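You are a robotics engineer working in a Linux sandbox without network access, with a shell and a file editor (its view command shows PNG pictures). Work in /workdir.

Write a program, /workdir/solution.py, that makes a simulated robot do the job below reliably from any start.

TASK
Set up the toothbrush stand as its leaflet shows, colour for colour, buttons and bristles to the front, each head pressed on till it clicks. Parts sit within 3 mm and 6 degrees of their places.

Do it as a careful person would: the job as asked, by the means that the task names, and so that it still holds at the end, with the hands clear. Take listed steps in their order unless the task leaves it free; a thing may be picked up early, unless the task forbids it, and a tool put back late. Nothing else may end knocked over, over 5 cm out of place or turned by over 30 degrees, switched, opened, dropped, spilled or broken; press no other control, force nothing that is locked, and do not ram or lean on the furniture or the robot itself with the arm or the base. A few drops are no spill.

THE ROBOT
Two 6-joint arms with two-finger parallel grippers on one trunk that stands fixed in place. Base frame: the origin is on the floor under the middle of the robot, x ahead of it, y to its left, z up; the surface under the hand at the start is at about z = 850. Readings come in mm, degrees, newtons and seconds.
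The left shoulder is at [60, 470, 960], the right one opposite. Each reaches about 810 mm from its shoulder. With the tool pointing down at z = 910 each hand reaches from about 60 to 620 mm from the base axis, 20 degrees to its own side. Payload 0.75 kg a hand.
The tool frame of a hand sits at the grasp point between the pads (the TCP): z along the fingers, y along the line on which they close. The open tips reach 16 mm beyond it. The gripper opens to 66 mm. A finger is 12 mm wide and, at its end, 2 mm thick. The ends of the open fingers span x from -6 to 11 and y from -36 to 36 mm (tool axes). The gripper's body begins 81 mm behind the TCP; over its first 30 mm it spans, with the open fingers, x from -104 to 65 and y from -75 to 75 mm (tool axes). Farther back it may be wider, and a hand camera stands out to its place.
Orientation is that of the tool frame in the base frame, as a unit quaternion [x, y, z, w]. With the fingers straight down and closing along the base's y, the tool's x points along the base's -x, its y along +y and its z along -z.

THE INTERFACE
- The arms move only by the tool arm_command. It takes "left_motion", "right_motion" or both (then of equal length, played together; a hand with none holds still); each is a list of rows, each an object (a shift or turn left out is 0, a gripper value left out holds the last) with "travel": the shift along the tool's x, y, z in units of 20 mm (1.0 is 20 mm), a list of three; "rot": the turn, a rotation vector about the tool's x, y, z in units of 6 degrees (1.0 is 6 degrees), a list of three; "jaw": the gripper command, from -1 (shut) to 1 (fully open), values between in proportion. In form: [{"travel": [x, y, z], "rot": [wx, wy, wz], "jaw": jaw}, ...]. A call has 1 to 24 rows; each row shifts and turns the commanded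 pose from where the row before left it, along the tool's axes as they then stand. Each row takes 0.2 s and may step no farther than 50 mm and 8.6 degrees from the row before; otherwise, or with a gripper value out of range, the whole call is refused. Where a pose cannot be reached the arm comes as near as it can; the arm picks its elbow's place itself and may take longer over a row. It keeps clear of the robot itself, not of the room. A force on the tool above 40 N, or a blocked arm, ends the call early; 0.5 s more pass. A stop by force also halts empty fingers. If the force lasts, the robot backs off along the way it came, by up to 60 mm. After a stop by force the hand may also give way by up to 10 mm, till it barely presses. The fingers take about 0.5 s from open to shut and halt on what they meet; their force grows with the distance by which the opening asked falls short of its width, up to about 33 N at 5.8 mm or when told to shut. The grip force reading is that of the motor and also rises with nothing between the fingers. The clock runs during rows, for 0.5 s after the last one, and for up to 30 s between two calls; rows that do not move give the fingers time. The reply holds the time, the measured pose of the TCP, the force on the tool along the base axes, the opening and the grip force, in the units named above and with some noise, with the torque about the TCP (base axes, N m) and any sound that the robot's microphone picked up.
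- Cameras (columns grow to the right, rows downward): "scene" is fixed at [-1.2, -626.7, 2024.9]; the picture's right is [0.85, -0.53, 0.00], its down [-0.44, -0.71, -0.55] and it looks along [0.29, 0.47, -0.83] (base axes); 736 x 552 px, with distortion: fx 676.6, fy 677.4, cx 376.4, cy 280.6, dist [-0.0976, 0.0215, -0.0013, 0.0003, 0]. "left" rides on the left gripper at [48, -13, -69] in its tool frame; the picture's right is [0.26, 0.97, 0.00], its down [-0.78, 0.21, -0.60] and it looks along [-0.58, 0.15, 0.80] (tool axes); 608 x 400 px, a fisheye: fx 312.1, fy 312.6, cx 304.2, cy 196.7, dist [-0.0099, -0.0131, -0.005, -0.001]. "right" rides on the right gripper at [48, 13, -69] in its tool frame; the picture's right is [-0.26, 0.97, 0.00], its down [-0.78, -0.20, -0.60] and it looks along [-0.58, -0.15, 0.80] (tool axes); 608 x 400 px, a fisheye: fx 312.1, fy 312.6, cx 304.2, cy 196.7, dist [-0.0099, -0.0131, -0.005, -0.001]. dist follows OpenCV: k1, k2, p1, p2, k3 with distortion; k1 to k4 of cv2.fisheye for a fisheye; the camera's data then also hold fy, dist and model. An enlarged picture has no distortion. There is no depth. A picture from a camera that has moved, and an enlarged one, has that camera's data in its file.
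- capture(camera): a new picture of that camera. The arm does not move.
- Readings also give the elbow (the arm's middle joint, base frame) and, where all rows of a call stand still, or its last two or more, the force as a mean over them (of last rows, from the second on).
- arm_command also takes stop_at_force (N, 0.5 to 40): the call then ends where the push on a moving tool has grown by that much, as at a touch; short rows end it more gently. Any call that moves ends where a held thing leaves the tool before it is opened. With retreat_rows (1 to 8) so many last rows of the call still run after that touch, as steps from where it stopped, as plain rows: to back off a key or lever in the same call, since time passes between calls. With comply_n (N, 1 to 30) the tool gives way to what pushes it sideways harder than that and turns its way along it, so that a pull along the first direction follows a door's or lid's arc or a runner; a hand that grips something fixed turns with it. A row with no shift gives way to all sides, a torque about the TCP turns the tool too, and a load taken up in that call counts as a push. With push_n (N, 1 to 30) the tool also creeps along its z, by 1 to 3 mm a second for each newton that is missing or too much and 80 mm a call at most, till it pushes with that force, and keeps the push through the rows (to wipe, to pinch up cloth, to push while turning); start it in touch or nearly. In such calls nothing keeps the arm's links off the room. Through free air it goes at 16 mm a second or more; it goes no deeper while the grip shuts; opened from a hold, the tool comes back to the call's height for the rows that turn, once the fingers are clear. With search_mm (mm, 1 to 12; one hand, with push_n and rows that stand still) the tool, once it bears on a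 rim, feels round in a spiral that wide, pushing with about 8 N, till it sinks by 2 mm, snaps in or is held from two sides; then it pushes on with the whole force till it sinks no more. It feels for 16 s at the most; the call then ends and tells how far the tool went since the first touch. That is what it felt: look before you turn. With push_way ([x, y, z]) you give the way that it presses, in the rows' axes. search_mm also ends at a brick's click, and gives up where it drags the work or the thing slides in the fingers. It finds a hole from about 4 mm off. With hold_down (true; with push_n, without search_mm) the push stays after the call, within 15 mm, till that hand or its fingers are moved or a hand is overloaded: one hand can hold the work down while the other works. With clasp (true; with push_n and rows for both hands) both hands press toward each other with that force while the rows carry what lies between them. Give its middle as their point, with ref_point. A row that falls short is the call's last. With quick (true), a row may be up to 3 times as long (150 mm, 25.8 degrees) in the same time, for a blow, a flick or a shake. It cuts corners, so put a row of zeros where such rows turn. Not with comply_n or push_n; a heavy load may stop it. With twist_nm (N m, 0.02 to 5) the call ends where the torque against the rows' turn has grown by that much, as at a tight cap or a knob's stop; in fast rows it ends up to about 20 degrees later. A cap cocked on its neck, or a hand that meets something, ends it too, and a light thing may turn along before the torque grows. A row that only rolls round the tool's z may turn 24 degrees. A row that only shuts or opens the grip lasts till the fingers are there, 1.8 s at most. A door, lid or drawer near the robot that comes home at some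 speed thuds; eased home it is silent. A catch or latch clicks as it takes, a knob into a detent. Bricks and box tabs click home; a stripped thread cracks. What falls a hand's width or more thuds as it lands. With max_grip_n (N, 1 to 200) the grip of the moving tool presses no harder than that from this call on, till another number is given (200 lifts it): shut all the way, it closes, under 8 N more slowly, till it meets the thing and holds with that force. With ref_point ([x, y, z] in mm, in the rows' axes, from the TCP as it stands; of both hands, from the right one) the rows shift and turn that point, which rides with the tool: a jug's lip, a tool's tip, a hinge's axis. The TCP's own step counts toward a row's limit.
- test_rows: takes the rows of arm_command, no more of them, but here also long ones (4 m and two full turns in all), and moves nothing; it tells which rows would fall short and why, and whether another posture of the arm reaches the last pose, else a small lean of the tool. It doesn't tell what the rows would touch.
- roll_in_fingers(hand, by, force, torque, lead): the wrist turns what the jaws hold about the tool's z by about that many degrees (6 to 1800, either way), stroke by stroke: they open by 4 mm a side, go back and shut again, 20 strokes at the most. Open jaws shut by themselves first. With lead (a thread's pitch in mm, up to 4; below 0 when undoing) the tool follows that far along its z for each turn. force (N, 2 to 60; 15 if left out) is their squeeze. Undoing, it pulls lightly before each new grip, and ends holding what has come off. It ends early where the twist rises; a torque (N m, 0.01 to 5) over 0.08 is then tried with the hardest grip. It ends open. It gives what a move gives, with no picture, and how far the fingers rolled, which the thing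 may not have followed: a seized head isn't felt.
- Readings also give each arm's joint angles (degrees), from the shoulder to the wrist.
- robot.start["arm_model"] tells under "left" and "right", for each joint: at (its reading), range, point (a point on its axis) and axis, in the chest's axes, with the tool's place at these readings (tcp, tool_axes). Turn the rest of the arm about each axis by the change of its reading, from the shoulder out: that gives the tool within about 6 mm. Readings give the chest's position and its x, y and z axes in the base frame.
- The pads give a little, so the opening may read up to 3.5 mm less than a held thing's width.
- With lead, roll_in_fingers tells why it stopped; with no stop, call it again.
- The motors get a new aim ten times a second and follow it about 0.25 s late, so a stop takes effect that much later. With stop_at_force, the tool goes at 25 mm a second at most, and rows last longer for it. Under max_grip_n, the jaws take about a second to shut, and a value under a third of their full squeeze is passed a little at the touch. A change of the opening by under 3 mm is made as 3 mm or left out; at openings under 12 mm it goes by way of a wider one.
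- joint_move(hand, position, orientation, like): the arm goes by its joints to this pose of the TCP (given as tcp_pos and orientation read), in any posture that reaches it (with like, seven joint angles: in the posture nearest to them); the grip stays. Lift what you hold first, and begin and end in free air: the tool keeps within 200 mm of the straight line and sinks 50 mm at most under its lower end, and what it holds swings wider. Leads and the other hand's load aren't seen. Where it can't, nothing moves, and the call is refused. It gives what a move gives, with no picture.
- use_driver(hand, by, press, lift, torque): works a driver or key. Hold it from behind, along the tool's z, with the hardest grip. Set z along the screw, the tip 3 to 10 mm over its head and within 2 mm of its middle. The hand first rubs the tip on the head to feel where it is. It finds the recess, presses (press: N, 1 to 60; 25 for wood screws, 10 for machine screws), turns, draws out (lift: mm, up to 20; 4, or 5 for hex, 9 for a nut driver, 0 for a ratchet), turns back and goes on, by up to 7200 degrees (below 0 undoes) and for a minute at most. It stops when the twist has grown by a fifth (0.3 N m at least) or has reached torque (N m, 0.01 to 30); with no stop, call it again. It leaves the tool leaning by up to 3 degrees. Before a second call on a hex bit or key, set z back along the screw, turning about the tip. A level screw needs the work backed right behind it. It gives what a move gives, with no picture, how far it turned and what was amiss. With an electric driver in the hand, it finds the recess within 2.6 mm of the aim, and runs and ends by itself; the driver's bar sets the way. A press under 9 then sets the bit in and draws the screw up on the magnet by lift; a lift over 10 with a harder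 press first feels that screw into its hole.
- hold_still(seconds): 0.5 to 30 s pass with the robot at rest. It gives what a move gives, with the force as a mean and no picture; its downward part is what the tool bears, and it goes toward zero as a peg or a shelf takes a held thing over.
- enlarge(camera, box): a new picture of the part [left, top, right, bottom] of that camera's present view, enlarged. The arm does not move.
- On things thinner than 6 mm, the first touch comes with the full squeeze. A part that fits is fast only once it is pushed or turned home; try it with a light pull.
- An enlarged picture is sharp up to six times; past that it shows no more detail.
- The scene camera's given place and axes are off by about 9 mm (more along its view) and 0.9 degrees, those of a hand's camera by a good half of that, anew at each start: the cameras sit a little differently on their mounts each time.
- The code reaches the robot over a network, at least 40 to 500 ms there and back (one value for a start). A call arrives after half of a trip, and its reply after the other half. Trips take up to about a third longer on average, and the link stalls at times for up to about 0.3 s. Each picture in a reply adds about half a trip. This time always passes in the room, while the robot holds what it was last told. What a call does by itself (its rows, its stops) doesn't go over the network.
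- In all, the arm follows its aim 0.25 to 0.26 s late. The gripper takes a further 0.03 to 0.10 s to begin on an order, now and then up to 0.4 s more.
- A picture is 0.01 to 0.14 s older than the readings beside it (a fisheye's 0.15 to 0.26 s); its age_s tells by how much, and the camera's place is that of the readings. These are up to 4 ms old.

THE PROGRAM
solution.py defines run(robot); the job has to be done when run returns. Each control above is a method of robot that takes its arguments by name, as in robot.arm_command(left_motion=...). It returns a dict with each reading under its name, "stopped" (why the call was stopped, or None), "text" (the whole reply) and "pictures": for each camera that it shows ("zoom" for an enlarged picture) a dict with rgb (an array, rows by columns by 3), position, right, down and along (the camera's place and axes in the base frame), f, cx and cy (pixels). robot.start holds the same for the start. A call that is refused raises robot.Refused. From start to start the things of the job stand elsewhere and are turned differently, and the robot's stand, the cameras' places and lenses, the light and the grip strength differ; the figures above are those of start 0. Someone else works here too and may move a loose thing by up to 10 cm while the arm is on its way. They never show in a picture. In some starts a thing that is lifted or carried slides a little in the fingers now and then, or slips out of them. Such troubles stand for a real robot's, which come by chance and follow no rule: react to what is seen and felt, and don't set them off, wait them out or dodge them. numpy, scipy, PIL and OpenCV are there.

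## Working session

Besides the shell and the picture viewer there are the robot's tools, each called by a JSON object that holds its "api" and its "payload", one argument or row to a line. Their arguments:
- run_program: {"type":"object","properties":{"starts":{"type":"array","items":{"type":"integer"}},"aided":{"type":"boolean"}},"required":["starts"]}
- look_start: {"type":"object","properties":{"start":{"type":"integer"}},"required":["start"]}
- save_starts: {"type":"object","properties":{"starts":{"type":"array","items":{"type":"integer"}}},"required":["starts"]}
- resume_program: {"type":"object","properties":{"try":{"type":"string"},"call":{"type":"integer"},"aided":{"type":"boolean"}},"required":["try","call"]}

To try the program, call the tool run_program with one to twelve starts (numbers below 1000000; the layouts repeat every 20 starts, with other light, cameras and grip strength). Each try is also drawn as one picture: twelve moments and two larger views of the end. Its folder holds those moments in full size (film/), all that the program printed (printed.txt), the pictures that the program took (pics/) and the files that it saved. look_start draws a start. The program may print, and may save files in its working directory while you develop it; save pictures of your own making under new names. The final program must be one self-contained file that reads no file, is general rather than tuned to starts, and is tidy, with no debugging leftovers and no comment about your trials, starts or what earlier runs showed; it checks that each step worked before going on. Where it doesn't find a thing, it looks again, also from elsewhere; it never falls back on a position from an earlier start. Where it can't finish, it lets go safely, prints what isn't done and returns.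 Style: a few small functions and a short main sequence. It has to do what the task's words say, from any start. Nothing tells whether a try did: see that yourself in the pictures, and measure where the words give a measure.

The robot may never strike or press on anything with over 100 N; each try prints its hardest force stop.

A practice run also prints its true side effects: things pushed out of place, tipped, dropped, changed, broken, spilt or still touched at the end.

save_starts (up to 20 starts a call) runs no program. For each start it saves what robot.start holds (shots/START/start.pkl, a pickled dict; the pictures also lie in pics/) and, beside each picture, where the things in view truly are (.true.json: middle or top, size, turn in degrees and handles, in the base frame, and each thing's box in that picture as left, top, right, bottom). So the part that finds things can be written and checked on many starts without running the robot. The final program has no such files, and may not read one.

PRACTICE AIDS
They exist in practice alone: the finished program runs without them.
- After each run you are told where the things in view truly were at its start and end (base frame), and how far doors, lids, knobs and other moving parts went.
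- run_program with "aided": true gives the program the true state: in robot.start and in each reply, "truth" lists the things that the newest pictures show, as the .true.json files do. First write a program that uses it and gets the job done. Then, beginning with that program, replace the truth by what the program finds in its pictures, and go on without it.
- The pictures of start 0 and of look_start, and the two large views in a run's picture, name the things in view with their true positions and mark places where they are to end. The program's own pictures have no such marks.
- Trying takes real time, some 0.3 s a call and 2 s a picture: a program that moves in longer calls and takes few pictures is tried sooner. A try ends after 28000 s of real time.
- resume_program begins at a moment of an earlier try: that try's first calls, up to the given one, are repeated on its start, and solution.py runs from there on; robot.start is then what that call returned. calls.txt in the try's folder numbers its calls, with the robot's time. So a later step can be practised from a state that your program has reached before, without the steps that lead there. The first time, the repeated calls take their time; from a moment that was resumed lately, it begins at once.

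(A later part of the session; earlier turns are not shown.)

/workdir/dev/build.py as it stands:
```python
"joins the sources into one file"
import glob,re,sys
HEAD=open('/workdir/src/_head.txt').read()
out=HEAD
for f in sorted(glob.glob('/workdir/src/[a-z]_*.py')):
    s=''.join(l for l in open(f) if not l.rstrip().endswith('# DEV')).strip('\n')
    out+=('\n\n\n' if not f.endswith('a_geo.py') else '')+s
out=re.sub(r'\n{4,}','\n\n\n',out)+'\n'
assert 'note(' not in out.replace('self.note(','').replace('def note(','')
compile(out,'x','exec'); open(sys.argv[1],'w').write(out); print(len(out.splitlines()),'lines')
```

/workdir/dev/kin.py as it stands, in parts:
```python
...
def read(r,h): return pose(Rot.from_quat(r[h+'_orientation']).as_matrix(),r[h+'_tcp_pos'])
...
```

```bash
cd /workdir && cat src/h*.py src/i*.py src/j*.py src/k*.py | head -900
```

```text
from g_plan import *  # DEV

# ---------------------------------------------------------------- finding things

def sees(world, arm, point, distance, azimuth, tilt, skip=()):
    world.visit(arm, world.viewpoints(arm, point, distance, azimuth, tilt, skip))
    return world.look(arm)


def find_fingers(world, view):
    """Tie a camera to the fingers that it shows."""
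    jaws = world.probe
    jaws.reset(view.arm.tool, np.eye(4), doubt(0.25, 0.2))
    jaws.shape = view.jaws
    fit, J = view.fit(jaws, [])
    note("track", view, jaws, fit)  # DEV
    if fit.edges > 0.55:
        world.belief.absorb(fit, J)


def calibrate(world, arm):
    """Find the base and view it from several sides, which tells how the arm truly stands."""
    base, side = world.base, arm.side
    for x, y, azimuth in ((420, 0, -35), (440, -70, -35), (400, 70, -20), (480, 0, -60), (370, -60, -10)):
        view = sees(world, arm, np.array([x, y * side, TABLE]), 370, azimuth * side * DEG, 10 * DEG, world.things)
        found = view.seen.get(base) or view.find(base)
        note("view", view)  # DEV
        if found:
            break
    else:
        raise Stuck("the base isn't to be seen")
    for distance, azimuth, tilt in ((300, -65, 0), (290, -35, 35), (300, 5, 15)):
        view = sees(world, arm, base.middle, distance, azimuth * side * DEG, tilt * DEG, [base])
    find_fingers(world, view)


def survey(world, arm, things):
    """Search an arm's side of the table till the things are found."""
    for x, y, azimuth, tilt in ((440, 250, -10, 10), (420, 360, 10, 10), (350, 220, -20, 0), (520, 270, -50, 0), (380, 70, -30, 0),
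                                (520, 350, 20, 10), (330, 340, 20, 10), (430, 470, 0, 0), (500, 150, -30, 20), (400, 280, 45, 25)):
        missing = [t for t in things if not t.known]
        if not missing:
            return
        world.park(world.other(arm))
        view = sees(world, arm, np.array([x, y * arm.side, TABLE]), 370, azimuth * arm.side * DEG, tilt * DEG, world.things)
        for thing in missing:
            view.find(thing)
        note("view", view)  # DEV


def furnish(world):
    """Work out from the parts where the trays' collars and the leaflet stand, and where the base has room."""
    if not all(thing.known for thing in world.things):
        raise Stuck("not all parts are to be seen")
    handles, heads = (np.array(sorted((t.pose[:3, 3] for t in world.named(word)), key=lambda p: p[1])) for word in ("handle", "head"))
    trays = [pose(rz(heading(row[2] - row[0]) - np.pi / 2), (*row.mean(0)[:2], TRAY)) for row in (handles, heads)]
    world.fixtures += [(COLLAR, shift(x, y, TABLE)) for x, y, _ in [*handles, apply(trays[1], (154, -33, 0))]]
    world.spots = np.vstack([apply(trays[0], [(-72, y, 0) for y in (-60, 0, 60)]),
                             apply(trays[1], [(x, y, 0) for x in (-15, 40, 95) for y in (-90, -30, 30, 75)])])
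    world.bar_spot = trays[0] @ pose(rz(np.pi / 2), (-72, 0, 0))
    x, left, right = np.median(handles[:, 0]), handles[0, 1] - 46, heads[2, 1] + 42
    middle, spare = (left + right) / 2, max((left - right) / 2 - BASE.radius - 14, 0)
    y = np.clip(-25, middle - spare, middle + spare)
    world.pivot, world.site = np.array([x - 32, middle, TABLE]), np.array([x - 80, y, TABLE])
    world.fixtures.append((LEAFLET, shift(max(x + 140, apply(world.base.pose, BASE.points)[:, 0].max()), middle, TABLE)))


def find_mouth(world, arm, cover):
    """Tell which way a cover's open end faces: its outline shows its axis, and one wall looks less blue than two."""
    probe, upright = world.probe, np.array([(cover.pose @ flips[0])[2, 2] for flips in COVER_FLIPS])
    axes, ends = 0.15 * np.abs(upright) * (not cover.astray), upright * (0.06 if cover.astray else 0.5)
    ends[0] += 0.06 * cover.turn_known
    probe.shape = COVER
    for azimuth in (-10, 35, -55, 10):
        sees(world, arm, cover.middle, 200, azimuth * arm.side * DEG, 45 * DEG, [cover])
        view = world.view(arm, cover.middle, 30)
        note("shot", world)  # DEV
        for k, flips in enumerate(COVER_FLIPS):
            fits = []
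            for flip, sign in zip(flips, (1, -1)):
                probe.reset(cover, flip, doubt(1.5, (0.5, 0.5, 2)))
                fit, _ = view.fit(probe, view.screens(cover))
                fits.append((fit.edges, sign * openness(fit.T, view.picture)))
            axes[k], ends[k] = np.add((axes[k], ends[k]), max(fits))
        k = axes.argmax()
        note("mouth", str(np.round(axes, 2).tolist()), str(np.round(ends, 2).tolist()))  # DEV
        if axes[k] > max(np.median(axes) + 0.2, 0.9) and abs(ends[k]) > 0.09:
            break
    cover.local = cover.local @ COVER_FLIPS[k][int(ends[k] < 0)]
    cover.turn_known, cover.astray = True, cover.astray or lies(cover.pose)
    cover.loosen(1.5, (0.2, 0.2, 3))
    view.track(cover)
    note("MOUTH", cover.pose[:3, 2], cover.middle)  # DEV


def locate(world, thing):
    """Look at a part from near by, and from other sides till it is clear where it is and which way it faces."""
    thing.loosen((3, 3, 0.3), (0.2, 0.2, 3))
    for azimuth, tilt in ((-10, 35), (-45, 35), (25, 35), (-70, 35), (55, 35), (0, -40), (-110, 40), (100, 40), (-50, -40)):
        arm = world.left if thing.middle[1] > world.site[1] else world.right
        world.park(world.other(arm))
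        view = sees(world, arm, thing.middle, 230, azimuth * arm.side * DEG, tilt * DEG, [thing])
        if view.seen[thing]:
            if thing.shape is COVER and (thing.astray or not thing.turn_known):
                find_mouth(world, arm, thing)
            elif not thing.turn_known and not lies(thing.pose):
                world.look(arm, thing.middle, thing.shape.radius).find_turn(thing)
            if thing.turn_known or lies(thing.pose):
                return
        elif view.seen[thing] is False or thing.astray:
            thing.known = False
            view.find(thing)
            note("view", view)  # DEV
            for hand in (arm, world.other(arm)):
                survey(world, hand, [thing])
            note("MOVED", thing.name, thing.known, thing.pose[:3, 3], thing.pose[:3, 2])  # DEV
            if not thing.known:
                break
    raise Stuck(f"the {thing.name} isn't clearly to be seen")
from h_survey import *  # DEV

# ---------------------------------------------------------------- facing the base towards the robot

FACING = -np.pi / 2
MARGIN = 14  # how much wider than a part the jaws open
DRAG, DOWN = 10.0, 2.5  # N that it takes to slide the base, and that keep the fingers from riding up


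def across(at, height, side, tilt):
    """The hand in the base's axes, with its lowest corners across a pocket."""
    return aimed((*at, DECK + height), side * DEG, tilt * DEG) @ shift(-7.2, 0, -16.5)


def best_hold(world, holds, span, poses, leads):
    """The arm, hold and path that take the base through most of the poses; the hand turns ahead by the leads."""
    others, best = world.obstacles([world.left, world.right, world.base]), (2, (None, None, []))

    def free(arm, T, hand):
        q = arm.reach(T @ hand)
        return q is not None and strain(q) < 0.7 and world.room(arm, [q], span + MARGIN, others)[0] > 4

    for arm, hold in itertools.product((world.left, world.right), holds):
        hands = [shift(z=45) @ hold] + [pose(rz(lead) @ hold[:3, :3], hold[:3, 3]) for lead in leads]
        steps = list(itertools.takewhile(lambda s: free(arm, *s), zip(poses[:1] + poses, hands)))
        path = [arm.joints(T @ hand) for T, hand in steps]
        if path:
            merit = len(path) - max(map(strain, path)) - 10 * abs(lean(hold) - 155 * DEG)
            best = max(best, (merit, (arm, hold, path[1:])), key=lambda b: b[0])
    return best[1]


def take_hold(world, arm, hold, span):
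    """Shut the fingers on a pocket of that span; false if it isn't there."""
    world.park(world.other(arm))
    arm.jaws(span + MARGIN)
    world.move(arm, shift(z=45) @ world.base.pose @ hold)
    for height in (16, 0):
        if world.look(arm).seen[world.base] is False:
            return False
        arm.settle(shift(z=height) @ world.base.pose @ hold, 1.2, 3)
    arm.jaws(0, max_grip_n=200)
    note("grip", arm.width)  # DEV
    return abs(arm.width - span) < 5


def stroke(world, holds, span, poses, leads, push):
    """Take the base through the poses for as long as the fingers keep their hold, then look where it has got to."""
    arm, hold, path = best_hold(world, holds, span, poses, leads)
    if not path:
        raise Stuck("the base's pockets are out of reach")
    note("stroke", arm.hand, round(heading(hold[:, 2]) / DEG), round(180 - lean(hold) / DEG), len(path), len(poses))  # DEV
    if take_hold(world, arm, hold, span):
        level = arm.tool.pose[2, 3]
        for steps in np.array_split(np.arange(len(path)), len(path) // 3 + 1):
            part = [path[k] for k in steps]
            done = arm.follow(part, [arm.give(q, push - DOWN * UP, arm.place(q)[:3, 3]) for q in part], free=False)
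            note("drag", steps[-1], arm.width, round(arm.tool.pose[2, 3] - level, 1), (inv(arm.place(part[-1])) @ arm.read)[:3, 3], arm.force)  # DEV
            if not done or abs(arm.width - span) > 9 or arm.tool.pose[2, 3] > level + 7:
                break
        world.base.reset(None, poses[steps[-1]], doubt((8, 8, 0.3), (0.1, 0.1, 8)))
        arm.follow([arm.q], free=False)
    slipped = arm.width < span - 6  # fingers that got into the pocket mustn't spread there
    arm.jaws(arm.width + 5 if slipped else max(arm.width + 5, span + MARGIN))
    arm.follow(arm.line(shift(z=50) @ arm.tool.pose, 12))
    see_base(world, arm)


def see_base(world, arm):
    for azimuth in (-40, -10, -70):
        view = sees(world, arm, world.base.middle, 300, azimuth * arm.side * DEG, 20 * DEG, world.things)
        if view.seen[world.base] or view.find(world.base):
            note("base", world.base.pose[:3, 3], heading(world.base.pose[:, 0]) / DEG)  # DEV
            return
    raise Stuck("the base isn't to be seen")


def slide_base(world, to, within=16):
    """Draw the base to a place by the tube's socket."""
    holds = [across(TUBE_AT, 5, side, tilt) for side in range(0, 360, 20) for tilt in (15, 25, 35, 45)]
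    for _ in range(4):
        way = to - world.base.pose[:3, 3]
        if norm(way) < within:
            return
        poses = [shift(*way * s) @ world.base.pose for s in np.linspace(0, 1, int(norm(way) / 6) + 3)]
        stroke(world, holds, 39.6, poses, np.zeros(len(poses)), DRAG * way / norm(way))


def turn_due(world):
    return wrap(FACING - heading(world.base.pose[:, 0]))


def spanner(world):
    """The holds, span, poses and leads with which the fingers turn the base by its floss pocket, like a spanner on a nut."""
    holds = [across(FLOSS_AT, 1.5, side, tilt) for side in (0, 180) for tilt in (10, 18, 25, 32)]
    way, turn = np.sign(turn_due(world)), min(abs(turn_due(world)), 60 * DEG)
    turns = np.r_[np.zeros(4), np.linspace(0, turn, max(int(turn / (4 * DEG)) + 2, 3))]
    leads = np.minimum(np.minimum(5 * np.arange(len(turns)), 20) * DEG + turns / 2, 32 * DEG)
    return holds, 25.5, [world.base.pose @ pose(rz(way * a)) for a in turns], way * leads


def turn_base(world, spot):
    """Turn the base to face the robot, at a spot or, where the hands don't reach, a little nearer."""
    for _ in range(20):
        if abs(turn_due(world)) < 8 * DEG:
            return
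        slide_base(world, spot)
        if len(best_hold(world, *spanner(world))[2]) < 7:
            slide_base(world, spot - (14, 0, 0), 7)
        stroke(world, *spanner(world), 0 * UP)
from i_base import *  # DEV

# ---------------------------------------------------------------- bringing a part to its place

class Way:
    """How a sort of part is handled.

    It is gripped at one of the heights and tilts, from one of the sides (azimuth: width), at a depth along the fingers.
    Its fit begins at the height entry over its seat, it is free of all at the height clear, and it is let go at drop.
    On the way in it may stray by play, it can be steered for the depth loose, and it is drawn to its host's back by nestle.
    Once in, it is urged on till it stays behind the aim by patience. Fingers nearer than least have lost it.
    If it doesn't sit well, it is taken again, so many times at most as mends says.
    """

    def __init__(self, heights, tilts, sides, entry, clear=None, drop=0.0, depth=7.0, aside=((0, 0, 0),) * 2, squeeze=200,
                 play=8, loose=4, nestle=0.0, patience=13, least=14, turns=False, mends=2):
        self.heights, self.tilts, self.depth, self.aside, self.squeeze = heights, tilts, depth, aside, squeeze
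        self.sides = sides if isinstance(sides, dict) else dict.fromkeys(range(0, 360, 10), sides)
        self.entry, self.clear, self.drop, self.mends = entry, clear or entry, drop, mends
        self.play, self.loose, self.nestle, self.patience, self.least, self.turns = play, loose, nestle, patience, least, turns


WAYS = {"bar": Way([13], range(20, 56, 5), {0: 44, 90: 40, 180: 44, 270: 40}, 4.3, 8, depth=12, mends=3,
                   aside=((-42, 0, 0), (2.5, 32.5, 3.5))),
        "handle": Way([62, 80, 114], range(30, 71, 5), 27.8, 18, least=2, turns=True),
        "ring": Way([4.8], range(20, 56, 5), 22, 9, 29, drop=4, depth=11.5, squeeze=12, play=2, patience=7),
        "head": Way([16], range(35, 71, 5), {22.5 + 45 * k: 14.1 for k in range(8)}, 20, patience=10, least=3, turns=True, mends=3),
        "cover": Way([17], range(10, 71, 5), dict.fromkeys(range(0, 360, 90), 20.6), 21.7, drop=0.6, depth=9, squeeze=10, loose=25,
                     nestle=2.2, patience=8, mends=5),
        "cup": Way([40, 60], range(30, 71, 5), 53, 7.7, squeeze=10),
        "tube": Way([29], range(40, 71, 5), 30.8, 15.5, squeeze=12, least=3),
        "floss": Way([30, 38], range(20, 66, 5), {0: 18, 90: 41.8, 180: 18, 270: 41.8}, 11.4, squeeze=20, least=10)}
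HOPELESS = 14  # the cost of a grip that won't do
VANTAGES = (0, 45), (0, 45), (20, 60), (-25, 35), (0, 60), (35, 40)  # turn and tilt of the watching hand, try by try


class Job:
    """A part, the arm that brings it and its seat: on a host or, with no host, a spot in the room."""

    def __init__(self, world, arm, thing, host, seat):
        self.world, self.arm, self.thing, self.host, self.seat = world, arm, thing, host, seat
        self.way, self.helper, self.origin = WAYS[thing.name.split()[-1]], world.other(arm), thing.pose
        self.cost = self.plan()

    @property
    def goal(self):
        return self.host.pose @ self.seat if self.host else self.seat

    @property
    def snaps(self):
        return self.thing.shape is HEAD and self.host is not None

    @property
    def unclicked(self):
        return self.snaps and not self.arm.clicked

    @property
    def pivoted(self):
        return lean(self.grip @ self.thing.local) > 30 * DEG

    @property
    def rides(self):
        return self.off()[2] > self.way.entry / 3
< truncated lines 293-557 >
...ad may cling to a finger, so they part as far as there is room, till the bar holds the brush back."""
        world, arm = self.world, self.arm
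        others = world.obstacles([arm, self.thing])
        wide = [width for width in range(32, 57, 2) if self.snaps and world.room(arm, [arm.q], width, others)[0] > 4]
        note("open", wide[-1:])  # DEV
        arm.jaws(max(wide, default=self.width + MARGIN))

    def release(self):
        arm, thing = self.arm, self.thing
        arm.follow([arm.q], free=False)
        self.open_up()
        thing.reset(self.host, self.seat @ pose(rz(self.twist()), 4 * UP * self.unclicked), doubt(1.5, (2.5, 2.5, 3)))
        arm.held, thing.placed, thing.astray = None, self.host is not None, self.host is None
        arm.follow(arm.line(arm.tool.pose @ shift(z=-50)))
        self.loosen_host(0.4)

    def insert(self, is_in=False):
        for vantage in VANTAGES:
            self.post_helper(*vantage)
            if (is_in or self.enter()) and self.seat_it():
                return self.release()
            note("AGAIN")  # DEV
            self.arm.follow(self.arm.line(self.over(self.way.clear + 24)))
            self.thing.slip(0.25)
            is_in = False
        raise Stuck(f"the {self.thing.name} doesn't go in")

    def set_down(self):
        """Lower the part till it bears on what is below, and let it go."""
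        self.follow_held()
        self.arm.follow(self.arm.line(self.over(self.way.drop + 12), 3))
        self.lower(self.way.drop - 5, 1.5, 3)
        note("down", offset(self.goal, self.thing.pose) / doubt(1, 1), self.arm.force)  # DEV
        self.release()

    def put_back(self):
        """Take the part back to where it was; if it has turned in the fingers, it is put down as it hangs."""
        self.host, self.seat = None, settled(self.origin)
        if self.pivoted:
            hanging = self.seat @ self.grip @ self.thing.local
            floor, lowest = (apply(T, self.thing.shape.points)[:, 2].min() for T in (self.seat, hanging))
            self.seat, self.grip = shift(z=floor - lowest) @ hanging, inv(self.thing.local)
        self.world.park(self.helper)
        self.bring()
        self.set_down()

    def sits(self):
        """Look whether the part sits as it should."""
        seen = self.world.look(self.arm).seen[self.thing]
        seen = bool(self.watch_face()) or seen
        note("END", self.thing.name, seen, self.arm.clicked, offset(self.goal, self.thing.pose) / doubt(1, 1))  # DEV
        note("truth", self)  # DEV
        if self.snaps and self.arm.clicked:
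            return True
        if not seen:
            raise Lost(f"the {self.thing.name} isn't in its place")
        straight = abs(self.twist()) < 3.5 * DEG and lean(inv(self.goal) @ self.thing.pose) < 4.3 * DEG
        return not self.snaps and straight and norm(self.off()) < 2.4 and not self.rides

    def shove(self, way):
        """Slide the part off the rim of its seat, till it is just past the middle."""
        for _ in range(9):
            note("shove", self.off(), self.arm.pressing)  # DEV
            if self.off() @ way > 0.5 or not self.nudge(1.3 * way):
                return

    def mend(self):
        """Take the part again: a cover to be set on afresh, anything else to be put right where it is."""
        rides, miss = self.rides, self.off() * (1, 1, 0)
        self.grasp()
        if self.thing.shape is COVER:
            self.thing.loosen(1, 4)
            self.lift()
            return self.insert()
        self.post_helper(*VANTAGES[0])
        self.watch_mouth()
        self.arm.follow(self.arm.line(self.over(9 if self.snaps else self.off()[2]), 3), free=False)
        if rides and self.thing.shape is BAR:
            self.shove(-miss / norm(miss))
        self.insert(is_in=True)

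    def check(self):
        """Mend as long as the part doesn't sit well; a head is then pressed by its neck."""
        if self.unclicked:
            self.grip, self.width = shift(z=11) @ self.grip, 13
        for _ in range(self.way.mends):
            if self.sits():
                return
            self.mend()
        if not self.sits() and (self.snaps or self.rides):
            raise Lost(f"the {self.thing.name} doesn't go home")

    def give_up(self):
        """Open the hand and draw it back from a part that isn't where it should be."""
        arm, thing = self.arm, self.thing
        if arm.held:
            below = self.goal if norm(self.off()[:2]) < 10 else shift(*thing.pose[:2, 3], TRAY)
            thing.reset(None, below, doubt(2, 2))
            thing.turn_known = thing.turn_known and not self.way.turns
        elif thing.placed:
            thing.loosen(3, 15)
        thing.attach(None)
        thing.astray = thing.astray or thing.placed or arm.held is thing
        arm.held, thing.placed = None, False
        arm.jaws(self.width + MARGIN)
        arm.follow(arm.line(shift(z=15) @ arm.tool.pose @ shift(z=-40)))

    def do(self):
        """True if the part got to its seat; if not, the hand is empty again."""
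        note("plan", self.thing.name, self.arm.hand, round(self.cost, 1), self.chosen[1:])  # DEV
        try:
            self.grasp()
            self.lift()
            if self.host:
                self.insert()
                self.check()
            else:
                self.set_down()
            note("mark", self.world, self.thing.name)  # DEV
            return True
        except Stuck as trouble:
            print(f"Once more: {trouble}.")
            note("LOST", trouble)  # DEV
            self.thing.failed_grips.append((self.arm, self.side))
            if self.arm.held and not isinstance(trouble, Lost):
                self.put_back()
            elif isinstance(trouble, Lost) or self.thing.placed and self.unclicked:
                self.give_up()
            return self.thing.placed
from j_pick import *  # DEV

# ---------------------------------------------------------------- the job

BRUSHES = ("pink", "green", 65), ("white", "blue", -65), ("black", "yellow", 0)  # handle, ring and place along the bar
POCKETS = ("cup", CUP_AT), ("tube", TUBE_AT), ("floss", FLOSS_AT)


def easiest(world, things, host, seat):
    return min((Job(world, arm, thing, host, seat) for arm in (world.left, world.right) for thing in things), key=lambda job: job.cost)


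def free_spots(world, thing, lying):
    """The roomiest places on the trays for a thing to be stood up or, turned about, laid down."""
    others, kind = world.obstacles([world.left, world.right, thing]), thing.kind
    room = np.min([shape.distance(apply(inv(T), world.spots + 12 * UP)) for shape, T in others], 0)
    spots = [world.spots[i] for i in np.argsort(-room)[:8] if room[i] > (thing.shape.radius if lying else thing.shape.high[0]) + 12]
    rests = [pose(rz(turn)) for turn in (np.arange(4) * kind.period / 4 if kind.period else [0])]
    if lying:
        rests = [kind.resting(rz(turn * DEG) @ thing.pose[:3, :3]) for turn in range(0, 360, 45)]
    return [shift(*spot) @ rest for spot in spots for rest in rests]


def relay(world, things, host, seat, limit):
    """The job that sets one of the things, or a neighbour in their way, down so that the seat is then reached for less than the limit."""
    def cost_with(mover, there):
        was, mover.local, mover.turn_known = (mover.local, mover.turn_known), there, True
        cost = easiest(world, [mover] if mover in things else things, host, seat).cost
        mover.local, mover.turn_known = was
        return cost

    loose = [t for t in world.things[1:] if t.known and not t.placed and t not in things]
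    neighbours = [t for t in loose if any(norm((t.middle - thing.middle)[:2]) < 130 for thing in things)]
    best = None
    for mover, lying in [(t, False) for t in things + neighbours] + [(t, True) for t in things if lies(t.pose)]:
        if mover in things or cost_with(mover, shift(z=-1000)) < limit:
            for there in free_spots(world, mover, lying):
                second = cost_with(mover, there) + lying
                job = easiest(world, [mover], None, there) if second < limit else None
                if job and job.cost < limit:
                    best, limit = job, max(job.cost, second)
                if limit < 2.7:
                    return best
    return best


def put(world, word, host, seat):
    """Bring a part of a sort to a seat; if no one grip suits both ends, it or a neighbour is first set down elsewhere."""
    for thing in world.named(word):
        if thing.placed and thing.parent is host and norm(thing.local[:3, 3] - seat[:3, 3]) < 9:
            return thing
    things = [thing for thing in world.named(word) if not thing.placed]
    if not things:
        raise Stuck(f"the {word} has left its place")
    for _ in range(7):
        for thing in things:
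            locate(world, thing)
        job = direct = easiest(world, things, host, seat)
        if direct.cost > 5.5:
            job = relay(world, things, host, seat, direct.cost - 2) or direct
        if job.thing not in things:
            locate(world, job.thing)
            job = easiest(world, [job.thing], None, job.seat)
        if job.cost >= HOPELESS:
            raise Stuck(f"the {job.thing.name} is out of reach")
        if job.do() and job is direct:
            return job.thing
        if job.thing in things:
            things = [job.thing]
    raise Stuck(f"the {word} can't be put in its place")


def yaw_on(thing, host):
    return heading((inv(host.pose) @ thing.pose)[:, 0])


def look_from_front(world, height):
    """A view of the stand from each hand."""
    point = apply(world.base.pose, (*ROW, height))
    for arm in (world.left, world.right):
        world.visit(arm, world.viewpoints(arm, point, 250, -30 * arm.side * DEG, 50 * DEG, world.things))
    return [world.look(arm) for arm in (world.left, world.right)]


def missing(views, thing):
    answers = [view.seen[thing] for view in views]
    return False in answers and not any(answers)


def true_up(world, handle):
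    """Turn a handle in the bar, if need be, so that it faces the front with any head that it bears."""
    if any(cover.placed for cover in world.named("cover")):
        return
    heads = [head for head in world.named("head") if head.parent is handle]
    if missing(look_from_front(world, 150), handle):
        handle.attach(None)
        handle.placed, handle.astray = False, True
        raise Lost(f"the {handle.name} has left its place")
    handle.loosen(0.2, (0.3, 0.3, 3))
    for arm in (world.left, world.right):
        world.look(arm, apply(handle.pose, 98 * UP), 30).find_turn(handle)
    for arm, head in itertools.product((world.left, world.right), heads):
        head.loosen(0.1, (0.1, 0.1, 1.5))
        world.look(arm, apply(head.pose, 55 * UP), 32).see_tufts(head)
    yaws = np.array([yaw_on(thing, world.base) for thing in (handle, *heads)])
    note("yaws", handle.name, yaws / DEG)  # DEV
    if np.abs(yaws).max() > 3.8 * DEG and abs(yaws.mean()) > 2 * DEG:
        job = easiest(world, [handle], handle.parent, handle.local @ pose(rz(-yaws.mean())))
        if job.cost < HOPELESS:
            try:
                job.grasp()
            except Stuck:
                job.arm.jaws(job.width + MARGIN)
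            else:
                job.insert(is_in=True)


def look_around(world):
    on_the_left = [thing for thing in world.things if thing.name.endswith(("bar", "handle", "ring"))]
    for arm, things in ((world.right, [t for t in world.things if t not in on_the_left]), (world.left, on_the_left)):
        world.park(world.other(arm))
        calibrate(world, arm)
        survey(world, arm, things)
    for arm in (world.left, world.right):
        survey(world, arm, world.things)
    note("unknown", [t.name for t in world.things if not t.known])  # DEV
    furnish(world)
    note("mark", world, "surveyed")  # DEV


def face_base(world):
    """Bring the base within reach, front first. It is turned farther back, as its feet would catch at the table's edge."""
    if min(norm((world.named("bar")[0].middle - spot)[:2]) for spot in (world.pivot, world.site)) < 170:
        put(world, "bar", None, world.bar_spot)
    turn_base(world, world.pivot)
    slide_base(world, world.site)
    turn_base(world, world.site)
    note("mark", world, "faced")  # DEV


def set_up(world):
    base = world.base
    bar = put(world, "bar", base, shift(*ROW, DECK))
    bar.local = bar.local @ pose(rz(np.pi * (bar.local[0, 0] < 0)))
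    handles = [put(world, f"{colour} handle", bar, shift(x)) for colour, _, x in BRUSHES]
    for k in (0, 2, 1):
        put(world, f"{BRUSHES[k][1]} ring", handles[k], shift(z=136))
    for handle in handles:
        if any(t.placed for t in world.named("head")):  # DEV
            break  # DEV
        true_up(world, handle)
    heads = [put(world, "head", handles[k], pose(rz(-0.7 * yaw_on(handles[k], base)), 145 * UP)) for k in (1, 2, 0)]
    for handle in handles:
        true_up(world, handle)
    note("mark", world, "trued")  # DEV
    for head in heads:
        put(world, "cover", head, shift(0, -3.9, 54.3) @ pose(rz(-yaw_on(head, base) / 2)))
    for word, at in POCKETS:
        put(world, word, base, shift(*at, DECK))


def inspect(world):
    """Look whether all is still in its place; the covers answer for the heads under them."""
    views = look_from_front(world, 110)
    for thing in world.things[1:]:
        if thing.shape is not HEAD and missing(views, thing):
            thing.placed = any(world.look(arm, thing.middle, thing.shape.radius + 15).seen[thing] for arm in (world.left, world.right))


def let_go(world, arm):
    """Set down what a hand still holds, and take the hand away."""
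    if arm.held:
        arm.slide((TABLE - 10 - arm.held.pose[2, 3]) * UP, stop_at_force=10)
        arm.jaws(66)
        arm.held.attach(None)
        arm.held.astray, arm.held = True, None
        arm.follow(arm.line(arm.tool.pose @ shift(z=-50)))
    world.park(arm)


def try_job(world):
    """Do what is left of the job; true if nothing held it up."""
    try:
        if not world.fixtures:
            look_around(world)
        if not world.named("bar")[0].placed:
            face_base(world)
        set_up(world)
        inspect(world)
        return True
    except (Stuck, world.robot.Refused) as trouble:
        note("FAIL", __import__("traceback").format_exc())  # DEV
        print(f"Held up: {trouble}.")
        return False


def run(robot):
    world = World(robot)
    world = note("world", world) or world  # DEV
    for _ in range(3):
        finished = try_job(world)
        for arm in (world.left, world.right):
            with contextlib.suppress(Stuck, robot.Refused):
                let_go(world, arm)
        if finished:
            break
    undone = [thing.name for thing in world.things[1:] if not thing.placed]
    print("Not in place: " + ", ".join(undone) if undone else "The stand is set up.")
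```

```bash
cd /workdir && python dev/build.py solution.py && cp solution.py tmp/solution_061.py && cp -r src tmp/src_061 && wc -l solution.py && awk 'length>140' solution.py | wc -l; grep -n "DEV\|note(" solution.py | head; python -c "import ast;ast.parse(open('solution.py').read())"; python -m pyflakes solution.py 2>&1 | head
```

```text
2078 lines
2078 solution.py
0
654:        self.note(robot.start)
657:    def note(self, reply):
856:        self.note(reply)
python3.13: No module named pyflakes
```

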